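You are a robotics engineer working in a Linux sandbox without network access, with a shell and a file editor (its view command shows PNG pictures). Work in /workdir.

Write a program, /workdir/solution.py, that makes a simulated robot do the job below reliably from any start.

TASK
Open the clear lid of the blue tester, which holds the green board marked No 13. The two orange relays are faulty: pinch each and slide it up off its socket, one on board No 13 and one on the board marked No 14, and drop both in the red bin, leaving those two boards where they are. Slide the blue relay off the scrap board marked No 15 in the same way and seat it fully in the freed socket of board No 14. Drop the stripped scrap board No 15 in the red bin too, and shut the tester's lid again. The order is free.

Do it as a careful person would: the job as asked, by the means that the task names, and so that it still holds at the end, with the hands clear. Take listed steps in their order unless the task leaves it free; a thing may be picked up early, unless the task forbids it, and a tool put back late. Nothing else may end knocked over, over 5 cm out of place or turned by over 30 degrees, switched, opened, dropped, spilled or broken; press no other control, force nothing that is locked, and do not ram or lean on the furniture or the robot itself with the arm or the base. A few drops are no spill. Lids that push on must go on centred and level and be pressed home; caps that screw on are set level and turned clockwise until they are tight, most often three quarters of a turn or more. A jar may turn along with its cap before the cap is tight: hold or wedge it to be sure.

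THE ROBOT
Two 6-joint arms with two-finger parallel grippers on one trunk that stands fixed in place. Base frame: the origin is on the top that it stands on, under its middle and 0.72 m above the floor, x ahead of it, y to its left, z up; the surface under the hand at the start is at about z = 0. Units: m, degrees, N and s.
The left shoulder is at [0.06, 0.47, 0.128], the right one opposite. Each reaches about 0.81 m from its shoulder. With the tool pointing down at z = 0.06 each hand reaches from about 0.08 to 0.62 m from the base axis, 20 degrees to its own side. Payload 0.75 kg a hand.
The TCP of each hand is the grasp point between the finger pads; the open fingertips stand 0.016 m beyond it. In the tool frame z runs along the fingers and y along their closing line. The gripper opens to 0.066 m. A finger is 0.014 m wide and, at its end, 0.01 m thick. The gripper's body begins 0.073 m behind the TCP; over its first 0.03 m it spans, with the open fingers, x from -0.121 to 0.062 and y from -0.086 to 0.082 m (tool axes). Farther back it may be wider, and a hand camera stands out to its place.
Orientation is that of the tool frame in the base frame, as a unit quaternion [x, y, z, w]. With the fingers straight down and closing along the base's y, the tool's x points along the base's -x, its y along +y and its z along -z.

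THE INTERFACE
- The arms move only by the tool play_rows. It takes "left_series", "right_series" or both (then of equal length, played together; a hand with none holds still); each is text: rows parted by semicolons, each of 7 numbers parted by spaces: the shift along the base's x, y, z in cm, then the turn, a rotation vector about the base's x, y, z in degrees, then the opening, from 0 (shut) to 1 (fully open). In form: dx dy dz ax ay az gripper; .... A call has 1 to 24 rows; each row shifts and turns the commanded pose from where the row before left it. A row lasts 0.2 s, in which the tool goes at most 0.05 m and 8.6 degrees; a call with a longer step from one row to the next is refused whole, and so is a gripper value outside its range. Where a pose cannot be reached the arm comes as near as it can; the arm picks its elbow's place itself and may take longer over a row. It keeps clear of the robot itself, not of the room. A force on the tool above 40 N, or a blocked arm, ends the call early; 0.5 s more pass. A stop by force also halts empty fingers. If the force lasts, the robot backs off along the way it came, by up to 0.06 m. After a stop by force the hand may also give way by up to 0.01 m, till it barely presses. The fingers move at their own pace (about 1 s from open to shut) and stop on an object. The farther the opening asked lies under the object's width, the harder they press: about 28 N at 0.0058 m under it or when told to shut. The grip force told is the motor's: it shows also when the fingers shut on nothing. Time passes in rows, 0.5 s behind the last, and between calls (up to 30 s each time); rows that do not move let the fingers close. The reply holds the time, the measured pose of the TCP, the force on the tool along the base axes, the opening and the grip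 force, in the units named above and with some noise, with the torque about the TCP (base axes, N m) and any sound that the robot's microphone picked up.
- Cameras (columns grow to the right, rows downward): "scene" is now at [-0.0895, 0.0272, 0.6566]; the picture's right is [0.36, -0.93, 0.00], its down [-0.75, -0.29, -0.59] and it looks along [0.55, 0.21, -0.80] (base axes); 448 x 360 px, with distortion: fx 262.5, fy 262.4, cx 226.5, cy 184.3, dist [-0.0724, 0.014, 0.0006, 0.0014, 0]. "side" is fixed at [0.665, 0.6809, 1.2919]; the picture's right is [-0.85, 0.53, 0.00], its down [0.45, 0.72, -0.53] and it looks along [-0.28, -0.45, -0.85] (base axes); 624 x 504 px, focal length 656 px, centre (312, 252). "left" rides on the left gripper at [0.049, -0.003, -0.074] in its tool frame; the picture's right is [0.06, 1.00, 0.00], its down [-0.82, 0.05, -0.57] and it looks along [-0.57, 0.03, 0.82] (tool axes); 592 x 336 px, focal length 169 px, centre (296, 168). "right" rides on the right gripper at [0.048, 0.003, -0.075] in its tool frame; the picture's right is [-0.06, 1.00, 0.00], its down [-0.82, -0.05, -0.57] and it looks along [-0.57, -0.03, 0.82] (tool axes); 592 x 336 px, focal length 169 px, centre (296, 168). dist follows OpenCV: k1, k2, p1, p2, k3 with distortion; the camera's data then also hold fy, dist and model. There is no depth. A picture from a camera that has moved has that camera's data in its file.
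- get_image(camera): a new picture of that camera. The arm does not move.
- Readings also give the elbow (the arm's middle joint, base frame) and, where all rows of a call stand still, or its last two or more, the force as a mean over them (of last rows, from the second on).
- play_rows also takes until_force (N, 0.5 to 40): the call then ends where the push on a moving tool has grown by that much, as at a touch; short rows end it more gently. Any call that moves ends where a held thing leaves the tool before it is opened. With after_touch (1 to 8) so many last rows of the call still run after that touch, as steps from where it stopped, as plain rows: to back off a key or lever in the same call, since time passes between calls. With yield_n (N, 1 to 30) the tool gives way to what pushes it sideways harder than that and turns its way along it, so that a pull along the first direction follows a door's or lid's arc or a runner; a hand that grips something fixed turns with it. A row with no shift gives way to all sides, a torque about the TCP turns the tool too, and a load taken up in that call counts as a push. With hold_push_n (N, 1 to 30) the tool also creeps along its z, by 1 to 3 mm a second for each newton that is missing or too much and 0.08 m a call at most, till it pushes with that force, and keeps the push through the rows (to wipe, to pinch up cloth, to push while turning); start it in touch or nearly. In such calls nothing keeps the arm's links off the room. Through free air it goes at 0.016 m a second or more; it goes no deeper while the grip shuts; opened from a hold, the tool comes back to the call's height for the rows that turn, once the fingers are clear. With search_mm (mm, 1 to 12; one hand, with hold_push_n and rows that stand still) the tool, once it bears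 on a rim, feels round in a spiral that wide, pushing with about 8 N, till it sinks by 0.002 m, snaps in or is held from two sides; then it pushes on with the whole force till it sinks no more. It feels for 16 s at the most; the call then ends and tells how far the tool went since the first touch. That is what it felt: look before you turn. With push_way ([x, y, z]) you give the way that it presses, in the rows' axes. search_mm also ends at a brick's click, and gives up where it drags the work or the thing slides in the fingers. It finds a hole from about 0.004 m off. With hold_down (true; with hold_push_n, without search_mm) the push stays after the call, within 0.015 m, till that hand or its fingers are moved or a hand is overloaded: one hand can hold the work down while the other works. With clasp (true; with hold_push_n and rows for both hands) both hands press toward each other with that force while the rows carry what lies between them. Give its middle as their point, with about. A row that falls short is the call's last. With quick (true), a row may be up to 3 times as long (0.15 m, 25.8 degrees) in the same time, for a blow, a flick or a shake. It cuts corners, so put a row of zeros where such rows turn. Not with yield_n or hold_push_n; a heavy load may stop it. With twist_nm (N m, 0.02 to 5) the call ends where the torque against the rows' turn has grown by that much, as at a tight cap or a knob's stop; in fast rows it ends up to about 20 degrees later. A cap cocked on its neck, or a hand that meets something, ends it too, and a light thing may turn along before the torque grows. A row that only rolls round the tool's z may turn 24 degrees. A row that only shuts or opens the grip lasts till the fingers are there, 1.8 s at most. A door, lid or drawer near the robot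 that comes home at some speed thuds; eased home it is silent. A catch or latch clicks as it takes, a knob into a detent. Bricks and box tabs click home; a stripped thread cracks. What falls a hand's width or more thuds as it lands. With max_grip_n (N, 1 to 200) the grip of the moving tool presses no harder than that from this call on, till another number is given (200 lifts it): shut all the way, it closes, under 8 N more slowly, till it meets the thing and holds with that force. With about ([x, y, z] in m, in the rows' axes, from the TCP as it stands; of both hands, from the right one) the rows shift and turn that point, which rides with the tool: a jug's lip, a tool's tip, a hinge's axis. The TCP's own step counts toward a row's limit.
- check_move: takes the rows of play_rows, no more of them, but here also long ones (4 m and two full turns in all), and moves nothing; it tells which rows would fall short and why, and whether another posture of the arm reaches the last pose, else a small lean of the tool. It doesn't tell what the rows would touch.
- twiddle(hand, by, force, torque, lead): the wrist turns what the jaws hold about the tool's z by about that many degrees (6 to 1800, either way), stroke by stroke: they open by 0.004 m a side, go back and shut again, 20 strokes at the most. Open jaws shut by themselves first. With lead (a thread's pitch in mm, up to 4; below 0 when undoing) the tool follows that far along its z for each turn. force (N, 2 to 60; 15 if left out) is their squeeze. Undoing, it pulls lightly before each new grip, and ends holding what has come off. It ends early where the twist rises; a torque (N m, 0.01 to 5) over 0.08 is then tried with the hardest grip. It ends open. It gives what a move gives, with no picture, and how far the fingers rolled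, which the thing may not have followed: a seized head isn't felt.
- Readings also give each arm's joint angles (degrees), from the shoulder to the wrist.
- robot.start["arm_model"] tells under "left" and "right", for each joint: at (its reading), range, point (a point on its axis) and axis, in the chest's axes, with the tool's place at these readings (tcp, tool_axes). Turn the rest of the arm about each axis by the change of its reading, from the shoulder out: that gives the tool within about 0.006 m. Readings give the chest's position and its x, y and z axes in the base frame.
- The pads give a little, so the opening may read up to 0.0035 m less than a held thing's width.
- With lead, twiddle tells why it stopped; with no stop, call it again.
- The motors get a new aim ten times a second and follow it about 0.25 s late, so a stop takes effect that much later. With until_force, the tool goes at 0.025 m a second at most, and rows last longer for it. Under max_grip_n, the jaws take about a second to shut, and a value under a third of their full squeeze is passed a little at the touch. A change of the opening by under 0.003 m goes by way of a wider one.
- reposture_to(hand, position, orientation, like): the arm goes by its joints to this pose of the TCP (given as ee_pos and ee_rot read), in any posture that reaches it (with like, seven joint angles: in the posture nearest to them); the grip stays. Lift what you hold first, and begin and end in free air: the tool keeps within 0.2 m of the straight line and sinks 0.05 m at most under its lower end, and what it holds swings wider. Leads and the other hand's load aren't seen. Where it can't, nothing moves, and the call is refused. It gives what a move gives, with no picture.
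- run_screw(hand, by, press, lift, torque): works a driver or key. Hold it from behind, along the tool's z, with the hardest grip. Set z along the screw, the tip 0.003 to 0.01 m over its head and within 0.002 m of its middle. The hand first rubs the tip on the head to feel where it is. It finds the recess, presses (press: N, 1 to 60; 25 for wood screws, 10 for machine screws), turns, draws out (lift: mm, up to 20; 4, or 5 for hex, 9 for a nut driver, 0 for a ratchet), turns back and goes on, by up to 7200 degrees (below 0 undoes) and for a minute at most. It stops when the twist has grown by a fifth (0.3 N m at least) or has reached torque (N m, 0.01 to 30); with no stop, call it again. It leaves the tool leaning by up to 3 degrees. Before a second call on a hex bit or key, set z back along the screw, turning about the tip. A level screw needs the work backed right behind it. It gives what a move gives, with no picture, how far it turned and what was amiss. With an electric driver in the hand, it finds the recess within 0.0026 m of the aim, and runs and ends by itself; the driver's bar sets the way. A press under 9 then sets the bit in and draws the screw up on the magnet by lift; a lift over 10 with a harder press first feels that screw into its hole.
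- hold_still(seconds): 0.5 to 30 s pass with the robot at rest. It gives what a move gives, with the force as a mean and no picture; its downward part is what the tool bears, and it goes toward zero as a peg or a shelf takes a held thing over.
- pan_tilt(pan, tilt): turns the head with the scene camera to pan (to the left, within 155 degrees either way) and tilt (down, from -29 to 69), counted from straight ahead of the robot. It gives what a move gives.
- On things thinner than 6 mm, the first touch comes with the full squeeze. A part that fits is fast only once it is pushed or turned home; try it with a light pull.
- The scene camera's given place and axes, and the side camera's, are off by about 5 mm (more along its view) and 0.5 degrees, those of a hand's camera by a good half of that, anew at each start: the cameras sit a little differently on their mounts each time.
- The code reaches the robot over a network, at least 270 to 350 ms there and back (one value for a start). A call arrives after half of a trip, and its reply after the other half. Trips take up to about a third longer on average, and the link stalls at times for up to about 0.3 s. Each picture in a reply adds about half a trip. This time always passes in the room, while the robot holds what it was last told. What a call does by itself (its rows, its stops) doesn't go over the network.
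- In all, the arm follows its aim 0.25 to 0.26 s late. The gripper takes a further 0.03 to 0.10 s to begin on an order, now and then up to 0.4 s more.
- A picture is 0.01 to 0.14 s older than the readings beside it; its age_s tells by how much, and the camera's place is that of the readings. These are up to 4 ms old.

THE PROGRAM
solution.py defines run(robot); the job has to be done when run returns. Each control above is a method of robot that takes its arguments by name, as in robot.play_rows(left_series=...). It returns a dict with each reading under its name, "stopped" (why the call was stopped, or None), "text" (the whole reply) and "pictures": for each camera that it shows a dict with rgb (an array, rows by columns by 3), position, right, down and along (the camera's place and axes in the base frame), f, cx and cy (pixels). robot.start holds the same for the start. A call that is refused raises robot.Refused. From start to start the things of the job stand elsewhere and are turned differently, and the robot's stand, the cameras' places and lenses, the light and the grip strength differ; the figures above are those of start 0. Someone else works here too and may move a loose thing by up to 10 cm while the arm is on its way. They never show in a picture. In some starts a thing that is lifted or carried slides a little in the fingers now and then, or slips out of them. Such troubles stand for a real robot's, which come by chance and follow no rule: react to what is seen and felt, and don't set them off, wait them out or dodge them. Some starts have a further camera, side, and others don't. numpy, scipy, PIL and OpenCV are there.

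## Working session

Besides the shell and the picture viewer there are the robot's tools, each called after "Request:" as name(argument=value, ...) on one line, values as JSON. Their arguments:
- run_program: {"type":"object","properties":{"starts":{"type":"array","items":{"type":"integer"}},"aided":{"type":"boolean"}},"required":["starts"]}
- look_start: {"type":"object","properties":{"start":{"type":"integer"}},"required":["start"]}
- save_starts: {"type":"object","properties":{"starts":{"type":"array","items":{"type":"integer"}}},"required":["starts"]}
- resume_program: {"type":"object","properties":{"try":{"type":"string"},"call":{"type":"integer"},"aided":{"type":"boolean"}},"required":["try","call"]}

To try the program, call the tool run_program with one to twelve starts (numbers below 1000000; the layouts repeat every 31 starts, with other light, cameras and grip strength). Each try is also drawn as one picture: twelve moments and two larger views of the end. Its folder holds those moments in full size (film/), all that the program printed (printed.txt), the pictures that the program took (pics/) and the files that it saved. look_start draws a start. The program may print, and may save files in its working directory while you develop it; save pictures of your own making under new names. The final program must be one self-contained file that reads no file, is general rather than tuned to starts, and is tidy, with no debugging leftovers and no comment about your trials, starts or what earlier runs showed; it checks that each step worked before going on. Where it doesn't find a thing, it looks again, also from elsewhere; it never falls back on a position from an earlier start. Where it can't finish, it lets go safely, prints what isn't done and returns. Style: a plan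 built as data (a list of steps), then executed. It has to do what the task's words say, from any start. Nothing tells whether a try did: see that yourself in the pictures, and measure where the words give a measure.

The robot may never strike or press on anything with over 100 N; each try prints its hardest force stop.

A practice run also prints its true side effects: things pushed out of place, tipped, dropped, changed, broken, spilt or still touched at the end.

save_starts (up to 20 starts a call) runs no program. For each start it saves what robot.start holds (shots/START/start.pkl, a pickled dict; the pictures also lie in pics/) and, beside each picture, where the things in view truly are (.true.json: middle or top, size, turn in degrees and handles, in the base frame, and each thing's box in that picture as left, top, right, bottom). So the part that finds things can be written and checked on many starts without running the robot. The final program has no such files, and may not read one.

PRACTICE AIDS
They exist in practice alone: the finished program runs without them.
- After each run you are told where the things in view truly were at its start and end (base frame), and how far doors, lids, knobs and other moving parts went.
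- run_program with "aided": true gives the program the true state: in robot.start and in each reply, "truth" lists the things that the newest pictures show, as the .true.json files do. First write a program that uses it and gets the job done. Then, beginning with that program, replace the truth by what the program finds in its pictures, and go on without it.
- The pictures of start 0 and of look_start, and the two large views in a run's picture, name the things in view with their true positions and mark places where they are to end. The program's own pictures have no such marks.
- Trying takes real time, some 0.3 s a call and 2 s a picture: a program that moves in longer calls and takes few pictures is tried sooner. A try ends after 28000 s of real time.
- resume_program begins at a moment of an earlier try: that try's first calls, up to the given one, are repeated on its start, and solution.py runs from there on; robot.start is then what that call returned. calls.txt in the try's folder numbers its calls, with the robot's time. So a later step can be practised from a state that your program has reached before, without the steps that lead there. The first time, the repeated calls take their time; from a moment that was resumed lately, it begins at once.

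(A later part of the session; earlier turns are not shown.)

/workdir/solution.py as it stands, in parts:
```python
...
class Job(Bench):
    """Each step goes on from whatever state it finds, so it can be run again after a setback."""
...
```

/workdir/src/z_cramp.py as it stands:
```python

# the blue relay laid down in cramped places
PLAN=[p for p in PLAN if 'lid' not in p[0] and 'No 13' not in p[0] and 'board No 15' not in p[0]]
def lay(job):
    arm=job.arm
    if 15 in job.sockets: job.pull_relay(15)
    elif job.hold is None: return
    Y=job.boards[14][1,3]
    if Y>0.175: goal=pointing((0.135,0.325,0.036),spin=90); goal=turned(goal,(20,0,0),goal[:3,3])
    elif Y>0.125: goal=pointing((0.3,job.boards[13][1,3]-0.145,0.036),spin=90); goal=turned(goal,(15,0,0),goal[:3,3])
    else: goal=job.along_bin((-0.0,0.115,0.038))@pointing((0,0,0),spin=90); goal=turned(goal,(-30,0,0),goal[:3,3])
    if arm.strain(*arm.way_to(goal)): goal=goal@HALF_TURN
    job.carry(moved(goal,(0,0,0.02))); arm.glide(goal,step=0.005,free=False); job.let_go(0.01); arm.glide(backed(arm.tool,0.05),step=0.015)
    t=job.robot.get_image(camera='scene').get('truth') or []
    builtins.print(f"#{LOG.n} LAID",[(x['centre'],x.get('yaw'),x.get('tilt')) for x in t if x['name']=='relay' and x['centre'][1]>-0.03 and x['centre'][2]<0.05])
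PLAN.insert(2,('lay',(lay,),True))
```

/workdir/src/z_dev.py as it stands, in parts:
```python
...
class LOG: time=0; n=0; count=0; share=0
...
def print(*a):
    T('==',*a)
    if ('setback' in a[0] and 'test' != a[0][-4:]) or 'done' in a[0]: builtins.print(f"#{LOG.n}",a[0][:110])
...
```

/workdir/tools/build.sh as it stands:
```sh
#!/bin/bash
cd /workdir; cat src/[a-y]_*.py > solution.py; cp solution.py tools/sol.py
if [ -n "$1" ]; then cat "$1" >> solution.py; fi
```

```bash
cd /workdir && cat src/a_head.py && cat src/c_arm.py
```

```text
"""Relay repair at the tester bench, done with the left arm.

Lengths are in metres, angles in degrees and poses are 4x4 matrices in the base frame. The scene
camera tells roughly where things lie; the hand camera measures each one just before it is touched.
"""
import itertools
from contextlib import suppress

import cv2
import numpy as np
from scipy.ndimage import binary_erosion, binary_fill_holes, map_coordinates
from scipy.spatial import cKDTree
from scipy.spatial.transform import Rotation

# Shapes. A board's frame lies under its middle, with y along it toward the relay's socket.
BOARD_HALF = np.array([0.059, 0.079])
BOARD_TOP = 0.0016
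BOARD_DOTS = 0.001 * np.array([
    (-34.3, 58.4), (-41.2, 45.8), (1.8, 24.7), (37.2, 22.9), (34.5, 21.5), (-25.4, 20.9),
    (26.5, 19.1), (-31.6, 16.4), (0.4, 15.5), (-17.4, 14.6), (22.1, 14.0), (-11.8, 12.3),
    (-53.9, 12.0), (15.2, 11.6), (36.1, 11.1), (-6.2, 5.6), (-6.9, 2.3), (10.9, -0.2),
    (-10.5, -0.6), (17.1, -0.7), (5.3, -7.6), (-19.5, -9.4), (-11.6, -9.5), (-53.0, -9.7),
    (22.1, -10.7), (15.3, -11.2), (3.8, -12.5), (-0.8, -16.6), (8.8, -17.3), (-51.3, -17.7),
    (-26.0, -18.6), (-3.0, -20.0), (23.6, -22.5), (16.0, -24.6), (42.3, -29.1), (30.4, -30.9),
    (-19.2, -31.0), (14.0, -32.1), (25.2, -32.7), (-16.7, -34.1), (32.7, -34.3), (41.6, -34.3),
    (29.1, -39.1), (-18.6, -39.7), (-50.7, -39.8), (12.2, -40.2), (-26.0, -41.5), (-10.5, -41.7),
    (21.9, -41.8), (-35.2, -42.1), (47.7, -45.1), (-1.1, -45.7), (-50.2, -47.4), (-25.6, -49.7),
    (-37.4, -50.3), (14.8, -50.3), (4.6, -50.9), (-14.5, -51.4), (24.7, -51.7), (40.9, -52.2),
    (-47.6, -56.3), (26.7, -61.0), (35.0, -61.8), (17.4, -62.4), (-3.9, -62.8), (-35.8, -63.6),
    (42.7, -64.3), (-28.3, -64.7), (-11.8, -66.5), (-53.9, -68.3), (26.5, -71.4), (-21.5, -71.8),
    (46.2, -72.3), (-35.4, -72.9), (-45.9, -74.1), (-3.3, -75.4), (-28.1, -75.4), (6.9, -76.0)])
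BOARD_PADS = np.array([(-0.055, -0.075), (-0.055, 0.075), (0.055, -0.075), (0.055, 0.075)])
CAPACITORS = [(-0.044, 0.0045, 0.022), (-0.044, -0.025, 0.022), (0.039, -0.012, 0.022)]
CAPACITOR_HALF = np.array([0.007, 0.007, 0.011])
SOCKET_DEPTH = 0.006
CORNERS = np.array(list(itertools.product((-1, 1), repeat=3)))
RELAY_HALF = np.array([0.025, 0.016, 0.015])
RELAY_SEAT = np.array([0.002, 0.052, 0.0166])
RELAY = [CORNERS * RELAY_HALF]
RELAY_FOOT = RELAY[0][::2]
RELAY_LABEL = np.stack(np.mgrid[-42:43, -26:27, 30:31], -1)[:, :, 0] * 0.0005
BIN_HALF, BIN_RIM = np.array([0.1175, 0.075]), 0.125
BIN = [CORNERS * half + middle for half, middle in (
    ((0.1175, 0.075, 0.0325), (0, 0, 0.0325)), ((0.002, 0.075, 0.0625), (-0.1155, 0, 0.0625)),
    ((0.1175, 0.002, 0.0625), (0, -0.073, 0.0625)), ((0.1175, 0.002, 0.0625), (0, 0.073, 0.0625)))]
BIN_MOUTH = [np.array([(x, y, z) for x, z in ((-0.1175, 0.125), (0.1175, 0.125), (0.1175, 0.065))
                       for y in (-0.075, 0.075)])]

# The tester, in the frame of the board that it holds.
CRADLE_HEIGHT = 0.052
HINGE = np.array([0.081, 0.0, 0.012])
BAR, BAR_HALF = np.array([-0.063, 0.0, 0.080]), 0.03
LID_OPEN = 83

# The gripper, in the tool's frame.
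JAW_SPAN, PAD_MIDDLE = 0.066, 0.004
OPEN_FINGERS = [np.array([(0.0091, 0.033, 0.0155), (-0.0006, 0.033, 0.0153), (-0.006, 0.033, -0.0195),
                          (0.0145, 0.0475, -0.0095)]) * (1, side, 1) for side in (-1, 1)]

# Boxes (lowest corner, highest corner) round things, for keeping clear of them.
FINGER_BOXES = [((-0.003, 0, 0), (0.011, 0.01, 0.016)), ((-0.007, 0, -0.025), (0.018, 0.02, 0)),
                ((-0.02, 0, -0.073), (0.028, 0.042, -0.025))]
PALM_BOXES = [((-0.035, -0.086, -0.11), (0.035, 0.086, -0.073)), ((-0.121, -0.025, -0.11), (0.07, 0.025, -0.073))]
BENCH_BOX = ((-2, -2, -1), (2, 2, 0))
SHOULDER_BOX = ((-0.2, -0.1, -0.13), (0.1, 0.1, 0.06))
BOARD_BOX = ((*-BOARD_HALF, 0), (*BOARD_HALF, BOARD_TOP))
CAPACITOR_BOXES = [((-0.051, -0.032, 0), (-0.037, 0.012, 0.024)), ((0.033, -0.018, 0), (0.045, 0.008, 0.024))]
RELAY_BOX = (-RELAY_HALF, RELAY_HALF)
TESTER_BOXES = [((-0.16, -0.115, -0.052), (0.09, 0.115, 0.001)), ((-0.145, -0.107, 0), (-0.1, -0.013, 0.032))]
LID_BOXES = [((-0.024, -0.105, -0.079), (0.144, 0.105, -0.02)), ((-0.005, -0.04, -0.02), (0.005, 0.04, 0.005))]
BIN_BOX = ((*-BIN_HALF - 0.005, 0), (*BIN_HALF + 0.005, BIN_RIM + 0.012))
MARGIN = 0.012
TRAVEL_HEIGHT, CARRY_HEIGHT = 0.19, 0.068
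# How far a gripped thing is lifted straight up, and how far it may slide down in the fingers.
LIFT, SAG = 0.04, 0.012
# Where, off the socket's middle as seen, the relay is dipped in turn.
PROBES = 0.0011 * np.array([(0, 0), (0, 0), (0, 1), (0, -1), (1, 0), (-1, 0), (1, 1), (-1, -1), (1, -1), (-1, 1),
                            (0, 0), (0, 2), (0, -2), (2, 0), (-2, 0)])
JOINT_ROOM = (4, 4, 4, 22, 4, 22)

# The part of the bench within the left arm's reach, a place clear of it, and places from which to search it.
WORK_MIDDLE, WORK_HALF = np.array([0.31, 0.25]), (0.27, 0.45)
ASIDE = (0.22, 0.3, 0.3)
LOOKOUTS = [(x, y) for y in (0.15, 0.3, 0.45, 0.0) for x in (0.22, 0.35)] + [(0.1, 0.12), (0.1, 0.28)]
# Spots on which a thing may be put down, and the room that it needs there to be gripped again.
SPOTS = np.mgrid[0.12:0.39:0.02, 0.05:0.35:0.015, 0:1].reshape(3, -1).T
ELBOW_ROOM = ((-0.035, -0.04, 0), (0.025, 0.04, 0.03))

TRIES = 8


# ---------------------------------------------------------------- the arm

class Setback(Exception):
    """A step did not go as planned. It is tried again until the costs of its setbacks add up to TRIES."""
    cost = 1


class GraveSetback(Setback):
    """The hand has met something, or a whole search was in vain."""
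    cost = TRIES / 2


class Impasse(Setback):
    """A step cannot be done, and trying again will not help."""
    cost = TRIES


class Arm:
    """The left arm, steered in true poses despite its soft joints and its offset readings."""

    def __init__(self, robot):
        self.robot = robot
        model, chest = robot.start["arm_model"]["left"], np.array(robot.start["chest position"])
        self.real = norm(model["axis"], axis=1) > 0.5
        self.axes = np.array(model["axis"])[self.real]
        self.axes /= norm(self.axes, axis=1, keepdims=True)
        self.points = np.array(model["point"])[self.real] + chest
        self.low, self.high = np.array(model["range"])[self.real].T
        self.home_joints = np.array(model["at"])[self.real]
        self.home = frame(model["tcp"] + chest,
                          Rotation.from_matrix(np.transpose(model["tool_axes"])).as_rotvec(degrees=True))
        # By how much each joint's command must lead it when it turns forward (row 0) or back (row 1).
        self.lead = np.array([[0.15, 0.0, 0.05, 0.15, 0.2, 0.2], [-0.15, -1.7, -0.75, -0.15, -0.2, -0.3]])
        # What the readings lack of the true pose, as last seen.
        self.tilt, self.rise = np.eye(3), 0.0
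        self.jaws, self.command = 1.0, None
        self.note(robot.start)

    def note(self, reply):
        self.read = frame(reply["left_ee_pos"], Rotation.from_quat(reply["left_ee_rot"]).as_rotvec(degrees=True))
        self.angles, self.opening = list(reply["left_joint angles"]), reply["left_opening"]
        return reply

    @property
    def tool(self):
        pose = moved(self.read, (0, 0, self.rise))
        pose[:3, :3] = self.tilt @ pose[:3, :3]
        return pose

    def as_read(self, tool):
        pose = moved(tool, (0, 0, -self.rise))
        pose[:3, :3] = self.tilt.T @ pose[:3, :3]
        return pose

    def forward(self, joints):
        """The tool's pose at these joint angles, and how it changes with each (per radian)."""
        pose, axes, points = np.eye(4), [], []
        for axis, point, change in zip(self.axes, self.points, joints - self.home_joints):
            axes.append(pose[:3, :3] @ axis)
            points.append(placed(pose, point))
            pose = pose @ frame(point, axis * change) @ frame(-point)
        pose = pose @ self.home
        return pose, np.hstack([np.cross(axes, pose[:3, 3] - np.array(points)), axes]).T

    def solve(self, goal, joints):
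        """The joint angles near these that give a pose."""
        for _ in range(30):
            pose, slope = self.forward(joints)
            error = np.r_[goal[:3, 3] - pose[:3, 3], np.radians(turn_of(goal @ inv(pose)))]
            if norm(error) < 1e-5:
                return joints
            change = np.degrees(np.linalg.solve(slope.T @ slope + 1e-6 * np.eye(6), slope.T @ error))
            joints = joints + change * min(1, 15 / np.abs(change).max())
        raise Setback("a pose is out of reach")

    def route(self, tools, step):
        """The joint angles on the straight way from here through these poses."""
        path = [self.solve(self.read, np.array(self.angles)[self.real])]
        for pose in between([self.read, *map(self.as_read, tools)], step):
            path.append(self.solve(pose, path[-1]))

    def strain(self, *tools):
        """By how many degrees the way through these poses comes too near a joint's end or flips the wrist."""
        try:
            path = self.route(tools, 0.03)
        except Setback:
            return np.inf
        excess = (np.maximum(self.low - path, path - self.high) + JOINT_ROOM).max(1).clip(0)
        return max(excess.max() - excess[0], excess[-1], np.abs(np.diff(path, axis=0)).max() - 25)

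    def eased(self, tool):
        """The pose, with the wrist tipped toward the shoulder as far as it takes to reach it."""
        shoulder, elbow, wrist = self.points[[1, 2, 4]]
        reach = norm(elbow - shoulder) + norm(wrist - elbow) - 0.02
        axis = np.cross((0, 0, 1), shoulder - tool[:3, 3])
        for lean in range(0, 50, 2):
            tipped = turned(tool, lean * axis / norm(axis), tool[:3, 3])
            if norm(placed(self.as_read(tipped) @ inv(self.home), wrist) - shoulder) < reach:
                break
        return tipped

    def raised(self, tool, height=TRAVEL_HEIGHT):
        return self.eased(moved(tool, (0, 0, max(0, height - tool[2, 3]))))

    def fingers(self, jaws):
        """Solids that make up the fingers, in the tool's frame."""
        return [(lattice(box) + (0, jaws * JAW_SPAN / 2, 0)) * (1, side, 1) for box in FINGER_BOXES for side in (-1, 1)]

    def body(self, jaws):
        """Points of the gripper, in the tool's frame."""
        return np.vstack([*self.fingers(jaws), lattice(*PALM_BOXES)])

    def rows(self, commands):
        """The rows that lead from the first of these commanded poses through the others."""
        steps = ([*(100 * (after - before)[:3, 3]), *turn_of(after @ inv(before)), self.jaws]
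                 for before, after in zip(commands, commands[1:]))
        return "; ".join(" ".join(f"{value:.4f}" for value in step) for step in steps)

    def reaches(self, *tools):
        """Whether the way through these poses strains no joint and keeps clear of the robot's own body."""
        if self.strain(*tools):
            return False
        self.anchor()
        rows = self.rows([self.command, *map(self.as_read, tools)])
        return "would meet" not in self.robot.check_move(left_series=rows)["text"]

    def play(self, commands, **options):
        """Sends commanded poses, as many at a time as a call takes."""
        commands = [self.command, *between([self.command, *commands], 0.045)]
        for start in range(0, len(commands) - 1, 24):
            part, self.command = commands[start:start + 25], None
            reply = self.note(self.robot.play_rows(left_series=self.rows(part), **options))
            if reply["stopped"]:
                raise (Setback if "left the tool" in reply["stopped"] else GraveSetback)(reply["stopped"])
            if "out of reach" in reply["text"] or apart(self.read, part[-1])[0] > 0.05:
                raise Setback("the arm fell short of its aim")
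            self.command = part[-1]
            if self.jaws == 0 and self.empty:
                raise Setback("the fingers are empty")

    @property
    def empty(self):
        return self.opening < 0.004

    def anchor(self, anew=False):
        """Rows are relative, so the commanded pose must be known exactly: sets it if it isn't, or anew."""
        if anew or self.command is None:
            here = self.read if self.command is None else self.command
            with suppress(self.robot.Refused):
                self.note(self.robot.reposture_to(hand="left", position=here[:3, 3].tolist(), like=self.angles,
                                                  orientation=Rotation.from_matrix(here[:3, :3]).as_quat().tolist()))
            self.command = here

    def glide(self, *tools, step=0.03, free=True):
        """Moves straight through these poses. Free of contact, it learns the leads from where it ends."""
        self.anchor()
        path = self.route(tools, step)
        if (np.maximum(self.low - path, path - self.high)[1:] > 0).any():
            raise Setback("a joint would pass its end")
        ways = np.clip(np.diff(path, axis=0) / 0.03, -1, 1)
        middle, half = self.lead.mean(0), (self.lead[0] - self.lead[1]) / 2
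        aims = [path[0] + ways[0] * half, *(path[1:] + ways * half), *[path[-1] + ways[-1] * half] * 2, path[-1]]
        self.play([self.forward(aim + middle)[0] for aim in aims])
        if free:
            short = np.clip(path[-1] - self.solve(self.read, path[-1]), -1, 1)
            self.lead += 0.6 * short * [ways[-1] == 1, ways[-1] == -1]
            self.lead = np.array([self.lead.max(0).clip(-0.8, 0.8), self.lead.min(0).clip(-3.5, 0.3)])

    def settle(self, tool, within=0.0015, step=0.01):
        """Goes to a pose and corrects until the readings agree with it."""
        lead = self.lead.copy()
        for corrections in range(4):
            self.glide(tool, step=step)
            distance, angle = apart(self.tool, tool)
            if distance < within and angle < 1:
                return
            if corrections and distance > 0.012:
                self.lead = lead
                raise Setback("something holds the hand back")

    def way_to(self, tool, height=TRAVEL_HEIGHT):
        """Poses that lead up, across and down to this one, unwinding the wrist on the way if need be."""
        start, end = self.raised(self.tool, height), self.raised(tool, height)
        unwound = self.eased(pointing((start + end)[:3, 3] / 2, spin=-45))
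        return min([start, end, self.eased(tool)], [start, unwound, end, self.eased(tool)],
                   key=lambda way: self.strain(*way))

    def travel(self, tool, height=TRAVEL_HEIGHT):
        self.glide(*self.way_to(tool, height))

    def grip(self, jaws, force=200):
        self.anchor()
        self.jaws = jaws
        self.play([self.command] * 2, max_grip_n=force)
```

```bash
cd /workdir && sed -n 1,380p src/d_job.py
```

```text
# ---------------------------------------------------------------- what is known of the bench

HALF_TURN = frame(turn=(0, 0, 180))


def tipped_grips(thing, grips, spin, best_lean=0):
    """Grips in a thing's frame, each also leaned and turned half round; those near this spin and lean first."""
    wanted = pointing((0, 0, 0), spin=spin)[:3, 0]
    found = []
    for (rank, grip), lean, twin in itertools.product(enumerate(grips), (0, -15, 15, -27, 27, -38), (0, 180)):
        leaned = frame((-0.01 * np.sin(np.radians(lean)), 0, 0), (0, lean, 0))
        grip = grip @ frame(turn=(0, 0, twin)) @ leaned @ frame((-PAD_MIDDLE, 0, 0))
        found.append((20 * rank + abs(lean - best_lean) - 40 * ((thing @ grip)[:3, 0] @ wanted), grip))
    return [grip for _, grip in sorted(found, key=lambda item: item[0])]


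def relay_grips(relay, axes=(1, 2, 0), best_lean=0):
    """Grips from above on a relay that close along those of these axes that lie nearly level."""
    grips = []
    for closing in relay[:3, list(axes)].T:
        if abs(closing[2]) < 0.5:
            across = np.cross(closing, (0, 0, -1)) / np.hypot(*closing[:2])
            grip = relay.copy()
            grip[:3, :3] = np.column_stack([across, closing, np.cross(across, closing)])
            grips.append(backed(inv(relay) @ grip, np.abs(grip[:3, 2] @ relay[:3, :3]) @ RELAY_HALF - 0.002))
    return tipped_grips(relay, grips, 0, best_lean)


def width_in(grip, half):
    """How wide a part of this half size is between the fingers."""
    return 2 * np.abs(grip[:3, 1]) @ half


def jaws_for(grip, half):
    """How far the jaws open to go round such a part."""
    return min(1.0, (width_in(grip, half) + 0.024) / JAW_SPAN)


def bar_grip(tester, angle):
    """The tool's pose that holds the lid's handle at this angle."""
    place = placed(inv(tester) @ lid_pose(tester, angle), (0, 0, 0))
    return backed(tester @ pointing(place, lean=-15 + 22 * angle / LID_OPEN, spin=90), 0.004)


def followed(tester, angle, tool):
    """The tester's pose, shifted across the way of its lid's handle until that lies where this tool holds it."""
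    off = (tool - bar_grip(tester, angle))[:3, 3]
    way = (bar_grip(tester, angle + 1) - bar_grip(tester, angle))[:3, 3]
    return moved(tester, off - way * (off @ way) / (way @ way))


class Bench:
    """Where things are, and the ways of finding that out."""

    def __init__(self, robot):
        self.robot, self.arm = robot, Arm(robot)
        self.mount = inv(self.arm.read) @ View(robot.start["pictures"]["left"]).camera
        self.boards, self.lid = {}, 0.0
        self.sockets = {13: "orange", 14: "orange", 15: "blue"}
        self.bin, self.bin_from_head, self.bin_pixels = None, None, None
        self.label = None
        # The carried thing's pose in the tool's frame, and its box.
        self.hold, self.load = None, None

    def seat(self, number):
        return self.boards[number] @ frame(RELAY_SEAT)

    def blocks(self):
        """All that the hand must keep clear of."""
        blocks = [(np.eye(4), BENCH_BOX), (frame(self.arm.points[1]), SHOULDER_BOX), (self.bin, BIN_BOX)]
        blocks += itertools.product(self.boards.values(), [BOARD_BOX, *CAPACITOR_BOXES])
        blocks += [(self.seat(number), RELAY_BOX) for number in self.sockets]
        blocks += [(self.boards[13], box) for box in TESTER_BOXES]
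        return blocks + [(lid_pose(self.boards[13], self.lid), box) for box in LID_BOXES]

    def cleared(self, tool, body):
        """A pose of the tool, raised until these points in its frame are clear of everything."""
        blocks = self.blocks()
        poses = (self.arm.eased(moved(tool, (0, 0, lift))) for lift in np.arange(0, 0.3, 0.005))
        return next((pose for pose in poses if not crowding(placed(pose, body), blocks)), self.arm.raised(tool))

    def clear_way(self, tool, height=TRAVEL_HEIGHT):
        """Poses that lead to this one, crossing at this height or as much higher as keeps the hand clear."""
        blocks, body = self.blocks(), self.arm.body(1.0)
        for level in np.arange(height, 0.33, 0.02):
            way = self.arm.way_to(tool, level)
            near = [crowding(placed(pose, body), blocks) for pose in (way[0], *between(way[:-1], 0.03))]
            if max(near) <= max(near[0], near[-1]):
                break
        return way

    def in_bin(self, pose):
        place = placed(inv(self.bin), pose[:3, 3])
        return (np.abs(place) < (*BIN_HALF, 0.09)).all()

    def hand_view(self, shots=1):
        """The hand camera's view; the mean of several shots has less grain."""
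        pictures = [self.robot.get_image(camera="left")["pictures"]["left"] for _ in range(shots)]
        view = View({**pictures[-1], "rgb": np.mean([picture["rgb"] for picture in pictures], 0)})
        view.camera = self.arm.tool @ self.mount
        return view

    def head_view(self):
        return View(self.robot.get_image(camera="scene")["pictures"]["scene"])

    def look_around(self, likely):
        """Views of the hand camera: from above the places that likely(head's view) gives, then all over."""
        self.arm.glide(self.arm.raised(self.arm.tool))
        for x, y in [*likely(self.head_view()), *LOOKOUTS]:
            nearest = 0.18 if abs(y - self.arm.points[0, 1]) < 0.15 else 0.11
            self.arm.travel(pointing((np.clip(x + 0.01, nearest, 0.36), y, 0.21)), min(self.arm.tool[2, 3], 0.29))
            yield self.hand_view(shots=2)

    def note_board(self, number, view, pose):
        """Notes a board's pose. Those that stay put lie level, so they also correct the arm's readings."""
        if number != 15:
            fix = turned(np.eye(4), np.degrees(np.cross(pose[:3, 2], (0, 0, 1))), self.arm.tool[:3, 3])
            rise = (CRADLE_HEIGHT if number == 13 else 0) - (fix @ pose)[2, 3]
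            self.arm.tilt, self.arm.rise = fix[:3, :3] @ self.arm.tilt, self.arm.rise + rise
            view.camera, pose = (moved(fix, (0, 0, rise)) @ seen for seen in (view.camera, pose))
        self.boards[number] = pose

    def socket_holds(self, view, board):
        """The colour of the relay in a board's socket, or None."""
        mask = silhouette(view, RELAY, board @ frame(RELAY_SEAT)) > 0
        for colour in ("orange", "blue"):
            if (tint(view.rgb[mask], colour) > 0).sum() > 0.25 * mask.sum():
                return colour
        return None

    def identify(self, view, pose, sought):
        """A board's number, by the tester that holds it, else by its relay, else by its place."""
        if abs(pose[2, 3] - CRADLE_HEIGHT) < 0.025 and apart(pose, self.boards.get(13, pose))[0] < 0.12:
            return 13
        holds = self.socket_holds(view, pose)
        by_relay = [number for number in (14, 15) if holds and self.sockets.get(number) == holds]
        by_place = [number for number, known in self.boards.items() if np.less(apart(pose, known), (0.03, 12)).all()]
        return (by_relay + by_place + [sought if sought in self.boards and sought != 13 else None])[0]

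    def lying_places(self, number):
        """Views of the bench, each with a pose in which a board seems to lie flat there."""
        def likely(view):
            last = [self.boards[number]] if number in self.boards else []
            fresh = [pose for pose in green_places(view, frame((*WORK_MIDDLE, 0.02)))
                     if all(norm((pose - known)[:2, 3]) > 0.06 for known in self.boards.values())]
            return [pose[:2, 3] for pose in last + fresh]

        for view in self.look_around(likely):
            for z in (0, CRADLE_HEIGHT):
                for pose in green_places(view, frame((*WORK_MIDDLE, z))):
                    if norm((pose - self.arm.tool)[:2, 3]) < 0.12:
                        yield view, pose

    def leaning_places(self):
        """Views of the bin's near wall, each with a pose in which a board seems to lean against it."""
        for x in (0, -0.07, 0.07) if self.bin is not None else ():
            wall = self.along_bin((x, BIN_HALF[1], 0.11))
            self.arm.travel(wall @ frame((0, 0.06, 0.05), (-35, 0, 0)) @ pointing((0, 0, 0), spin=-90))
            view = self.hand_view(shots=2)
            for tilt in range(76, 35, -5):
                plane = wall @ frame(turn=(-tilt, 0, 0)) @ frame((0, 0.06, 0))
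                for pose in green_places(view, plane, (0.12, 0.1))[:1]:
                    yield view, pose

    def search(self, number):
        """Looks for a board anew."""
        for view, guess in itertools.chain(self.lying_places(number), self.leaning_places()):
            pose = fit_board(view, guess, reach=0.045, turn=180)
            found = None if pose is None else self.identify(view, pose, number)
            if found:
                self.note_board(found, view, pose)
            if found == number:
                return
        raise GraveSetback(f"board No {number} was not found")

    def measure(self, number):
        """Measures a board from where the hand is; gives the view and whether the board showed in it."""
        for shots in (1, 4):
            view = self.hand_view(shots)
            pose = fit_board(view, self.boards[number])
            if pose is not None:
                self.note_board(number, view, pose)
                break
        return view, pose is not None

    def sight(self, number):
        """Measures a board that must show from here; gives the view."""
        view, showed = self.measure(number)
        if not showed:
            self.search(number)
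            raise Setback(f"board No {number} did not show where it was last seen")
        return view

    def see_lid(self):
        """Measures the lid's angle, and leaves the hand before its handle."""
        for seen_from_above in (False, True, True):
            self.arm.travel(backed(bar_grip(self.boards[13], self.lid), 0.06))
            view, showed = self.measure(13)
            angle, expected = fit_lid(view, self.boards[13], self.lid), self.lid
            if angle is not None and (showed or seen_from_above):
                self.lid = angle
                if abs(angle - expected) < 10:
                    return
            self.arm.glide(self.above_lid())
            angle = fit_lid(self.sight(13), self.boards[13], self.lid)
            self.lid = self.lid if angle is None else angle
        raise Setback("the lid's handle was not found")

    def above_lid(self):
        return pointing(placed(self.boards[13], (-0.03, 0, 0.235)), spin=90)

    def behind_hand(self, view):
        """The pixels that the fingers and what they carry may hide."""
        shape = self.arm.fingers(self.arm.opening / JAW_SPAN)
        if self.hold is not None:
            shape.append(placed(self.hold, lattice(self.load)))
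        return grown(silhouette(view, shape, self.arm.tool), 5)

    def watch_bin(self):
        """Tells whether the bin looks moved to the head camera, and finds it anew if so."""
        def reddish(view):
            return np.maximum(tint(view.rgb, "red"), tint(view.rgb, "orange")) > 0

        view = self.head_view()
        if self.bin is not None:
            near = grown(silhouette(view, BIN, self.bin_from_head), 10) & ~self.behind_hand(view)
            if binary_erosion(near & (reddish(view) != self.bin_pixels), np.ones((3, 3))).sum() < 40:
                return False
        pose = find_bin(view)
        for pan in (0, -25, 20):
            if pose is None:
                self.arm.travel(pointing(ASIDE))
                self.robot.pan_tilt(pan=pan, tilt=55)
                view = self.head_view()
                pose = find_bin(view)
        if pose is None:
            raise Setback("the red bin was not found")
        self.bin = pose if self.bin is None else self.bin @ inv(self.bin_from_head) @ pose
        self.bin_from_head, self.bin_pixels = pose, reddish(view)
        return True

    def along_bin(self, place):
        """A pose in the bin's frame, turned so that its x points away from the robot."""
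        return self.bin @ (np.eye(4) if self.bin[0, 0] > 0 else HALF_TURN) @ frame(place)

    def see_bin(self):
        """Measures the bin with the hand camera above it; gives the view."""
        view = self.hand_view()
        score = np.where(self.behind_hand(view), np.nan, coloured(view, "red"))
        pose, share = fit_outline(view, score, BIN, self.bin, (0.02, 0.02, 0.003, 0.7, 0.7, 4), (36, 20, 10, 4, 2))
        if share > 0.5:
            self.bin = frame((*pose[:2, 3], 0), (0, 0, heading(pose)))
        return view

    def area_in_bin(self, colour):
        """How much of the bin's floor shows this colour, in square metres."""
        step, covered = 0.002, False
        for x in (-0.03, -0.1):
            self.arm.travel(self.along_bin((x, 0.03, 0)) @ pointing((0, 0, 0.2), spin=-90))
            image, _ = self.see_bin().flat(self.bin @ frame((0, 0, 0.02)), BIN_HALF, step)
            covered |= tint(image, colour) > 0
        return covered.sum() * step ** 2

    def astray(self, view, colour):
        """A score that is 1 where this colour shows, but not in the bin nor in a socket known to hold it."""
        score = coloured(view, colour)
        score[silhouette(view, BIN_MOUTH, self.bin) > 0] = 0
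        for number in self.sockets:
            if self.sockets[number] == colour:
                score[silhouette(view, [1.3 * RELAY[0]], self.seat(number)) > 0] = 0
        return solid(score)

    def rested(self, view, relay, colour):
        """A relay's pose, slid along the line of sight until it lies on the bench or (if orange) the tester."""
        low, high = TESTER_BOXES[0]
        place = placed(inv(self.boards[13]), relay[:3, 3])
        on_tester = colour == "orange" and (np.less(low, place) & np.less(place, high))[:2].all()
        gap = placed(relay, RELAY[0])[:, 2].min() - CRADLE_HEIGHT * on_tester
        sight = relay[:3, 3] - view.camera[:3, 3]
        return moved(relay, sight / sight[2] * (np.clip(gap, -0.003, 0.008) - gap))

    def loose_relays(self, view, colour, slack):
        """The poses of the relays that seem to lie outside the bin, with at most this slack in their distance."""
        for seen in find_relays(view, self.astray(view, colour)):
            relay = self.rested(view, seen, colour)
            if apart(relay, seen)[0] < slack and not self.in_bin(relay):
                yield relay

    def view_from_above(self, thing, height):
        above = self.cleared(pointing(thing[:3, 3] + (-0.005, 0, height)), self.arm.body(1.0))
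        self.arm.glide(*self.clear_way(above, 0 if apart(above, self.arm.tool)[0] < 0.05 else TRAVEL_HEIGHT))
        return self.hand_view()

    def find_stray(self, colour):
        """The pose of a relay that lies loose, or None."""
        def likely(view):
            here = self.arm.tool[:2, 3]
            places = [view.on_level(middle, 0.04)[:2] for _, middle in patches(self.astray(view, colour), 25)]
            places = sorted((place for place in places if (np.abs(place - WORK_MIDDLE) < WORK_HALF).all()),
                            key=lambda place: norm(place - here))
            return [here, *places[:3]]

        self.arm.grip(1.0)
        for view in self.look_around(likely):
            tried = []
            for relay in self.loose_relays(view, colour, 0.04):
                if all(apart(relay, other)[0] > 0.04 for other in tried):
                    tried.append(relay)
                    for pose in self.loose_relays(self.view_from_above(relay, 0.11), colour, 0.015):
                        return pose
        return None

    def blue_relay(self, view, guess):
        """The blue relay's exact pose if it shows its label about there, either way round, or None."""
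        outlined, _ = fit_outline(view, coloured(view, "blue"), RELAY, guess,
                                  (0.008, 0.003, 0.008, 2, 5, 2), (16, 10, 5, 2.5))
        for start, twin in itertools.product((guess, outlined), (np.eye(4), HALF_TURN)):
            pose = fit_label(view, self.label, start @ twin)
            if pose is not None:
                return pose
        return None


# ---------------------------------------------------------------- the steps

class Job(Bench):
    """Each step goes on from whatever state it finds, so it can be run again after a setback."""

    def __init__(self, robot):
        super().__init__(robot)
        self.binned, self.upset = 0.0, False
        self.scrapped, self.tried_grips = set(), []
        self.probes = itertools.cycle(PROBES)

    # ---- handling

    def best_grip(self, pose, grips, half):
        """The clearest of these grips that is within reach, by preference one that has not just failed, or None."""
        arm, blocks = self.arm, self.blocks()

        def cramped(grip):
            sweep = np.vstack([arm.body(jaws_for(grip, half)) - (0, 0, back) for back in (0, 0.03, 0.06)])
            return round(crowding(placed(pose @ grip, sweep), blocks) / 0.005)

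        def failures(grip):
            return sum(np.less(apart(pose @ grip, tried), (0.03, 10)).all() for tried in self.tried_grips)

        for grip in sorted(grips, key=lambda grip: cramped(grip) + 2 * failures(grip))[:16]:
            if cramped(grip) <= 8 and arm.reaches(*self.clear_way(backed(pose @ grip, 0.06)), pose @ grip):
                return grip
        return None

    def reach_for(self, pose, grips, half, locate):
        """Puts the open fingers round a thing, starting anew if it has moved; gives its pose and the grip."""
        arm = self.arm
        for _ in range(3):
            grip = self.best_grip(pose, grips, half)
            if grip is None:
                raise Setback("there is no room or reach for a grip")
            self.tried_grips.append(pose @ grip)
            arm.glide(*self.clear_way(backed(pose @ grip, 0.06)))
            arm.grip(jaws_for(grip, half))
            for distance, within in ((0.025, 0.003), (0, 0.0015)):
                pose, last = locate(pose), pose
                if not np.less(apart(pose, last), (0.025, 25)).all():
                    break
                arm.settle(backed(pose @ grip, distance), within)
            else:
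                return pose, grip
        raise Setback("the thing does not stay where it was seen")

    def pick(self, pose, grips, half, locate, box):
        """Lifts a thing by a part of this half size, with one of these grips.

        locate(last pose) measures the thing on the way, and box is the room that it takes up.
        """
        arm = self.arm
        pose, grip = self.reach_for(pose, grips, half, locate)
```

```bash
cd /workdir && sed -n 380,760p src/d_job.py
```

```text
        pose, grip = self.reach_for(pose, grips, half, locate)
        for distance in (0.003, 0.006, 0.02):
            arm.grip(0.0)
            if arm.opening < width_in(grip, half) + 0.003:
                break
            arm.grip(jaws_for(grip, half))
            arm.settle(backed(pose @ grip, distance))
        else:
            raise Setback("the fingers close on more than they should")
        self.hold, self.load = inv(arm.tool) @ pose, box
        start = arm.tool
        for height in (0.004, 0.009, LIFT):
            arm.glide(moved(start, (0, 0, height)), step=0.003)
        self.tried_grips.clear()

    def laden_body(self, sag=0.0):
        """Points of the gripper and of what it carries, in the tool's frame."""
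        load = placed(self.hold, lattice(self.load)) + (0, 0, sag)
        return np.vstack([self.arm.body(self.arm.opening / JAW_SPAN), load])

    def carry(self, goal):
        """Takes the carried thing to a pose of the tool, low over the bench and over what stands on it."""
        arm, body = self.arm, self.laden_body(SAG)
        way = [moved(tool, (0, 0, CARRY_HEIGHT - tool[2, 3])) for tool in (arm.tool, *arm.way_to(goal, 0)[1:])]
        way = [way[0], *between(way, 0.02)]
        lifts = np.array([self.cleared(tool, body)[2, 3] - CARRY_HEIGHT for tool in way])
        ramps = 0.025 * (np.abs(np.arange(len(way)) - np.arange(len(way))[:, None]) - 1).clip(0)
        way = [arm.eased(moved(tool, (0, 0, lift))) for tool, lift in zip(way, (lifts - ramps).max(1))]
        way.append(arm.eased(goal))
        arm.glide(*(arm.way_to(goal) if arm.strain(*way) else way))

    def set_down(self, tool):
        """Puts the carried thing on the nearest spot with room to grip it again, the tool turned like this one."""
        arm, here, blocks = self.arm, self.arm.tool[:3, 3], self.blocks()[1:]
        tool = moved(tool, -tool[:3, 3])
        tool[2, 3] = -placed(tool @ self.hold, lattice(self.load))[:, 2].min()
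        floor = lattice(ELBOW_ROOM)
        room = np.vstack([placed(tool, self.laden_body()), placed(tool, arm.body(1.0)),
                          placed(pointing((0.01, 0, 0.03), lean=15), arm.body(1.0))])

        def awkward(spot):
            return 200 * crowding(floor + spot, blocks) + 50 * crowding(room + spot, blocks) + norm(spot - here)

        spot = next((spot for spot in sorted(SPOTS, key=awkward)[:25]
                     if arm.reaches(*arm.way_to(moved(tool, spot - (0, 0, 0.01))))), None)
        if spot is None:
            raise Setback("there is no spot within reach to put the thing down")
        self.carry(moved(tool, spot + (0, 0, 0.02)))
        arm.glide(moved(tool, spot), step=0.004, free=False)
        self.let_go()
        arm.glide(backed(arm.tool, 0.05), step=0.015)

    def carry_over_bin(self, aim):
        self.watch_bin()
        self.carry(aim())
        if self.watch_bin():
            self.carry(aim())

    def drop_in_bin(self, tool, room):
        """Lowers the carried thing toward this pose while the gripper's body clears the rim, and lets go."""
        self.arm.glide(self.cleared(tool, lattice(*PALM_BOXES)), step=0.012)
        self.let_go(room)

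    def let_go(self, room=0.016):
        self.hold = None
        self.arm.grip(min(1.0, (self.arm.opening + room) / JAW_SPAN))

    def regroup(self):
        """Gets clear after a setback, keeping hold of what is still carried."""
        if self.hold is None or self.arm.empty:
            self.let_go(0.024)
        with suppress(Setback):
            self.arm.glide(self.arm.eased(backed(self.arm.tool, 0.06 if self.hold is None else 0.02)),
                           step=0.015, free=False)

    # ---- relays

    def pull_relay(self, number):
        """Pinches a board's relay and slides it up off its socket."""
        colour = self.sockets[number]

        def locate(_):
            view = self.sight(number)
            if self.socket_holds(view, self.boards[number]) != colour:
                del self.sockets[number]
                raise Setback(f"no {colour} relay shows on board No {number}")
            if colour == "blue":
                self.label = label_of(view, self.seat(number))
            return self.seat(number)

        try:
            self.pick(self.seat(number), relay_grips(self.seat(number), axes=[1]), RELAY_HALF, locate, RELAY_BOX)
        finally:
            if self.arm.jaws == 0:
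                del self.sockets[number]
        board = fit_board(self.hand_view(), self.boards[number])
        if board is None or apart(board, self.boards[number])[0] > 0.008:
            self.arm.glide(moved(self.arm.tool, (0, 0, -LIFT)), step=0.003, free=False)
            self.let_go()
            raise Setback(f"board No {number} does not show in its place under the lifted relay")

    def pick_stray(self, relay, grips, colour):
        """Picks up a relay that lies loose at about this pose."""
        def locate(last):
            view = self.hand_view()
            score = self.astray(view, colour)
            fits = [fit_outline(view, score, RELAY, moved(last, (x, y, 0)), (0.01, 0.01, 0.01, 2, 2, 2),
                                (16, 10, 5, 2.5, 2)) for x, y in itertools.product((0, -0.015, 0.015), repeat=2)]
            seen, _ = max(fits, key=lambda fit: overlap(view, score, RELAY, fit[0]) + fit[1])
            if overlap(view, score, RELAY, seen) < 0.7:
                raise Setback(f"the {colour} relay is no longer where it was seen")
            return self.rested(view, seen, colour)

        self.pick(relay, grips, RELAY_HALF, locate, RELAY_BOX)

    def fetch_blue_relay(self, target):
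        """Picks up the fallen blue relay, first moving it into the open and rolling it label up if need be."""
        arm = self.arm
        for _ in range(8):
            relay = self.find_stray("blue")
            if relay is None:
                raise GraveSetback("the blue relay was not found")
            relay = max((relay @ frame(turn=(roll, 0, 0)) for roll in range(0, 360, 90)), key=lambda pose: pose[2, 2])
            upright = self.blue_relay(self.view_from_above(relay, 0.065), relay)
            if upright is None:
                grips = relay_grips(relay, axes=[0] if tilt_of(relay) < 35 else [1, 2], best_lean=15)
            else:
                relay, grips = upright, relay_grips(upright, axes=[1])
            is_cramped = self.best_grip(relay, grips, RELAY_HALF) is None
            self.pick_stray(relay, relay_grips(relay) if is_cramped else grips, "blue")
            if is_cramped:
                self.set_down(arm.tool)
            elif upright is None:
                self.set_down(pointing((0, 0, 0), lean=-48))
            else:
                above = self.over_socket(target, (0, 0, 0.012))
                if not arm.strain(*arm.way_to(above)) and not crowding(placed(above, arm.body(0.5)), self.blocks()):
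                    return
                self.set_down(inv(self.hold))
        raise Impasse("the blue relay could not be set upright")

    # ---- steps

    def survey(self):
        self.arm.grip(1.0)
        for number in (14, 15, 13):
            if number not in self.boards:
                self.search(number)
        view = self.hand_view()
        brightness = np.maximum(view.rgb, self.robot.start["pictures"]["left"]["rgb"]).max(-1)
        mount = fit_mount(view, self.arm.tool, brightness)
        if mount is None:
            raise Setback("the fingers were not made out")
        self.mount = mount
        self.watch_bin()

    def swing_lid(self, goal):
        arm = self.arm
        arm.travel(self.above_lid())
        arm.grip(0.36)
        self.see_lid()
        tester = self.boards[13]
        arm.settle(bar_grip(tester, self.lid), within=0.002)
        arm.grip(0.0, force=15)
        end = goal if goal else -2
        for stop in np.linspace(self.lid, end + np.sign(self.lid - end) * 6, 5)[1:]:
            tester = followed(tester, self.lid, arm.tool)
            arm.glide(*(bar_grip(tester, angle) for angle in np.linspace(self.lid, stop, 6)[1:]), free=False)
            self.lid = stop
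        tester = followed(tester, self.lid, arm.tool)
        arm.glide(bar_grip(tester, end), step=0.002, free=False)
        arm.grip(0.36)
        self.lid = goal
        arm.glide(arm.eased(backed(bar_grip(tester, goal), 0.06)), step=0.015)
        self.see_lid()
        arm.glide(self.above_lid())
        if abs(self.lid - goal) > (5 if goal else 1.5):
            raise Setback(f"the lid stands at {self.lid:.0f} degrees")

    def scrap_relay(self, number):
        spot = 0.015 if self.scrapped else -0.045

        def over(z):
            return self.along_bin((spot, 0, 0)) @ pointing((0, 0, z))

        if number in self.scrapped:
            return
        if number in self.sockets:
            if number == 13 and self.lid < LID_OPEN - 10:
                raise Impasse("the lid is not open")
            self.pull_relay(number)
        elif self.hold is None:
            stray = self.find_stray("orange")
            if stray is None:
                if self.shows_in_bin(number):
                    return
                raise GraveSetback("the relay shows neither in the bin nor on the bench")
            self.pick_stray(stray, relay_grips(stray), "orange")
        self.carry_over_bin(lambda: over(TRAVEL_HEIGHT))
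        self.see_bin()
        self.drop_in_bin(over(0.11), 0.012)
        if not self.shows_in_bin(number):
            raise Setback("the relay does not show in the bin")

    def shows_in_bin(self, number):
        """Whether a board's relay has come into the bin, which then shows more orange than before."""
        area = self.area_in_bin("orange")
        if area > self.binned + 0.0005:
            self.binned = area
            self.scrapped.add(number)
        return number in self.scrapped

    def is_seated(self, number):
        """Whether the blue relay sits fully in a board's socket."""
        above = self.seat(number) @ pointing((0, 0, 0.06))
        self.sockets.pop(number, None)
        self.arm.travel(above, height=0.08 if apart(above, self.arm.tool)[0] < 0.04 else TRAVEL_HEIGHT)
        relay = self.blue_relay(self.sight(number), self.seat(number))
        if relay is not None and (np.abs(self.foot(number, relay)) < (0.004, 0.004, 0.0028)).all():
            self.sockets[number] = "blue"
        return number in self.sockets

    def foot(self, number, relay):
        """By how much each corner of a relay's foot is off its place in a board's socket."""
        return placed(inv(self.seat(number)) @ relay, RELAY_FOOT) - RELAY_FOOT

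    def over_socket(self, number, shift):
        """The tool's pose that holds the carried relay so far off its place in a board's socket."""
        return self.seat(number) @ frame(shift) @ inv(self.hold)

    def enter_socket(self, number):
        """Lines the carried relay up over a socket and dips it, in one place after another, until it goes in."""
        aim, drift, lined_up = next(self.probes), np.zeros(2), False
        for _ in range(40):
            relay = self.blue_relay(self.sight(number), self.arm.tool @ self.hold)
            if relay is None:
                self.empty_hand()
                raise Setback("the blue relay's label does not show")
            self.hold = inv(self.arm.tool) @ relay
            foot = self.foot(number, relay)
            across, high = foot[:, :2], foot[:, 2].max()
            if np.abs(across).max() < 0.003 and high < SOCKET_DEPTH - 0.0012:
                return
            if lined_up:
                drift = np.clip(drift + 0.4 * (across.mean(0) - aim), -0.0015, 0.0015)
                aim = next(self.probes)
            lined_up = np.abs(across - aim).max() < 0.0008 and high < SOCKET_DEPTH + 0.004
            if lined_up:
                self.arm.glide(self.over_socket(number, (*aim - drift, 0.003)), step=0.003, free=False)
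            else:
                self.arm.glide(self.over_socket(number, (*aim, 0.0083)), step=0.003)
        raise Setback("the blue relay does not go into the socket")

    def move_relay(self, source, target):
        arm = self.arm
        if self.sockets.get(target) == "orange":
            raise Impasse(f"the socket of board No {target} is not free")
        if source in self.sockets:
            self.pull_relay(source)
        elif self.hold is None:
            if self.is_seated(target):
                return
            self.fetch_blue_relay(target)
        self.carry(self.over_socket(target, (0, 0, 0.03)))
        self.enter_socket(target)
        arm.glide(self.over_socket(target, (0, 0, -0.003)), step=0.002, free=False)
        arm.glide(arm.tool, free=False)
        self.let_go(0.02)
        arm.glide(backed(arm.tool, 0.03), step=0.008)
        if not self.is_seated(target):
            raise Setback("the blue relay is not seated")

    def scrap_board(self, number):
        arm = self.arm
        if number in self.sockets:
            raise Impasse(f"board No {number} is not stripped")

        def locate(_):
            self.sight(number)
            return self.boards[number]

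        def over(z, aside=0.0):
            board = self.along_bin((-0.01, 0, z)) @ frame(turn=(0, 0, turn))
            tool = board @ frame((-aside * np.sign(inv(self.hold)[0, 3]), 0, 0)) @ inv(self.hold)
            return turned(tool, np.degrees(np.cross(tool[:3, 2], (0, 0, -1))), board[:3, 3])

        if self.hold is None:
            if self.load is BOARD_BOX and self.area_in_bin("green") > 0.005:
                return
            self.search(number)
            board = self.boards[number]
            if self.in_bin(board):
                return
            grips = [pointing(place, spin=90) for place in CAPACITORS]
            grips = tipped_grips(board, grips, 90) if tilt_of(board) < 30 else tipped_grips(board, grips, -90, 27)
            self.pick(board, grips, CAPACITOR_HALF, locate, BOARD_BOX)
        turn = -90 if (inv(self.hold)[:3, 0] @ (0, 1, 0)) < 0 else 90
        self.carry_over_bin(lambda: over(0.17, aside=0.012))
        board = fit_board(self.see_bin(), arm.tool @ self.hold)
        if board is not None:
            self.hold = inv(arm.tool) @ board
        arm.settle(arm.eased(over(0.15)), within=0.003, step=0.02)
        self.drop_in_bin(over(0.09), 0.008)
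        if self.area_in_bin("green") < 0.005:
            raise Setback(f"board No {number} does not show in the bin")

    def withdraw(self):
        self.arm.travel(pointing(ASIDE))

    def empty_hand(self):
        if self.hold is not None:
            self.set_down(frame(turn=(0, 0, heading(self.arm.tool @ self.hold))) @ inv(self.hold))

    def give_up(self):
        """Puts down what is carried or, failing that, lets go of it where the hand has got to."""
        if not self.perform(Job.empty_hand):
            self.hold = None
            self.perform(Job.regroup)

    def perform(self, step, *arguments):
        """Runs a step, and again after a setback; tells whether it was done."""
        spent = 0
        while spent < TRIES:
            try:
                if self.upset:
                    self.regroup()
                self.upset = False
                self.arm.anchor(anew=True)
                step(self, *arguments)
                return True
            except (Setback, self.robot.Refused, np.linalg.LinAlgError) as setback:
                print(f"  setback: {setback}")
                self.upset = True
                spent += getattr(setback, "cost", 1)
        return False


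# What is to be done, the step that does it, and whether all later steps depend on it.
PLAN = [
    ("find the boards and the bin", (Job.survey,), True),
    ("open the tester's lid", (Job.swing_lid, LID_OPEN), False),
    ("drop the relay of board No 13 in the bin", (Job.scrap_relay, 13), False),
    ("shut the tester's lid", (Job.swing_lid, 0), False),
    ("see that the relay of board No 13 is in the bin", (Job.scrap_relay, 13), False),
    ("drop the relay of board No 14 in the bin", (Job.scrap_relay, 14), False),
    ("seat the blue relay on board No 14", (Job.move_relay, 15, 14), False),
    ("drop board No 15 in the bin", (Job.scrap_board, 15), False),
    ("see that the blue relay is still seated", (Job.move_relay, 15, 14), False),
    ("take the hand clear", (Job.withdraw,), False),
]


def run(robot):
    job, undone, can_go_on = Job(robot), {}, True
    for name, step, vital in PLAN:
        if can_go_on:
            print(name)
            if job.perform(*step):
                undone.pop(step, None)
                continue
            job.give_up()
            can_go_on = not vital
        undone.setdefault(step, name)
    print("Not done: " + "; ".join(undone.values()) if undone else "All done.")
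```

```bash
cd /workdir && cat src/z_dev.py && cat tools/bd.sh && cat tools/tr.sh && ls runs | tail -5
```

```text
import builtins
np.set_printoptions(precision=1, suppress=True, linewidth=200)
_F=open('trace.txt','w')
class LOG: time=0; n=0; count=0; share=0
def T(*a): builtins.print(f"#{LOG.n} t{LOG.time:.0f}",*a,file=_F,flush=True)
def print(*a):
    T('==',*a)
    if ('setback' in a[0] and 'test' != a[0][-4:]) or 'done' in a[0]: builtins.print(f"#{LOG.n}",a[0][:110])
def P(p): return 'None' if p is None else f"{p[:3,3]*1000}{turn_of(p)}"
def D(p,q): return 'None' if p is None else f"{(p-q)[:3,3]*1000}{turn_of(p@inv(q))}"
def wrap(owner,name,after):
    f=owner[name] if isinstance(owner,dict) else getattr(owner,name)
    def g(*a,**k):
        r=f(*a,**k); after(r,*a,**k); return r
    owner.__setitem__(name,g) if isinstance(owner,dict) else setattr(owner,name,g)
G=globals()
wrap(Arm,'glide',lambda r,s,*t,**k:T(' to',t[-1][:3,3]*1000,'lean %.0f'%(180-tilt_of(t[-1])),'err',D(s.tool,t[-1]),'op %.1f'%(s.opening*1000)))
wrap(G,'match_marks',lambda r,*a:setattr(LOG,'count',r[1]))
wrap(G,'fit_outline',lambda r,*a:setattr(LOG,'share',r[1]))
wrap(G,'fit_board',lambda r,v,g,**k:T('    board',LOG.count,D(r,g) if not k else P(r)))
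wrap(G,'fit_lid',lambda r,*a:T('    lid',r))
wrap(G,'fit_mount',lambda r,*a:T('    mount',P(r),LOG.share))
wrap(G,'fit_label',lambda r,v,l,g:T('    label',D(r,g)))
wrap(Bench,'watch_bin',lambda r,s:T('    watch_bin',r,'%.2f'%LOG.share,P(s.bin)))
wrap(Bench,'see_bin',lambda r,s:T('    see_bin','%.2f'%(LOG.share),P(s.bin)))
wrap(Bench,'area_in_bin',lambda r,s,c:T('    area %.4f'%r))
wrap(Bench,'find_stray',lambda r,s,c:T('    stray',P(r)))
wrap(Job,'foot',lambda r,*a:T('    foot',r.mean(0)*1000,'off %.1f high %.1f'%(np.abs(r[:,:2]).max()*1000,r[:,2].max()*1000)))
wrap(G,'overlap',lambda r,*a:len(a)==4 and T('    present %.2f'%r))
class Proxy:
    def __init__(s, robot): s.r=robot; s.start=robot.start; s.Refused=robot.Refused
    def __getattr__(s, name):
        def call(**kw):
            r=getattr(s.r,name)(**kw); LOG.n+=1; LOG.time=r.get('time',LOG.time)
            extra=[l for l in r['text'].split('\n') if not l.startswith(('stops so','left_','right_','chest','head','time','left joints'))]
            if name!='get_image' and extra: T("TEXT",extra)
            if name=='get_image' and r.get('truth'): T('      truth',' '.join(f"{t['name'][:5]}{t['centre']}{t.get('yaw',t.get('now'))}/{t.get('tilt','')}" for t in r['truth'] if t['name'] in('relay','circuit board') and t['centre'][1]>-0.18))
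            return r
        return call
_run=run
def run(robot): _run(Proxy(robot))
wrap(Bench,'clear_way',lambda r,s,*a:T('    way',np.array([p[2,3] for p in r])*1000))
#!/bin/bash
cd /workdir; tools/build.sh src/z_dev.py; sed "s/@MODE@/$1/; s/@SEED@/${2:-0}/" src/z_drop.py >> solution.py
#!/bin/bash
# tr.sh run from to [all]
f=/workdir/runs/$1/trace.txt
pat="TEXT\|truth\| to \["; [ "$4" = m ] && pat="truth"; [ "$4" = t ] && pat="TEXT\| to \["; [ "$4" = a ] && pat="zzzz"
awk -v a=${2:-0} -v b=${3:-9999} '{n=substr($1,2)+0; if(n>=a&&n<=b)print}' $f | grep -v "$pat" | cut -c1-${W:-170}
046_start108
046_start126
047_start101
047_start108
047_start126
```

```bash
cd /workdir && cat > src/z_force.py <<'EOF'

# pretend once that the wanted grip has no room
_fetch = Job.fetch_blue_relay
_best = Job.best_grip
class ONCE: armed = False; used = False
def fetch(self, target):
    ONCE.armed = not ONCE.used
    return _fetch(self, target)
def best(self, pose, grips, half):
    if ONCE.armed:
        ONCE.armed, ONCE.used = False, True
        builtins.print(f"#{LOG.n} forced cramped")
        return None
    return _best(self, pose, grips, half)
Job.fetch_blue_relay, Job.best_grip = fetch, best
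EOF
tools/build.sh src/z_dev.py && cat src/z_cramp.py src/z_force.py >> solution.py && python3 -m py_compile solution.py && echo ok
```

```text
ok
```

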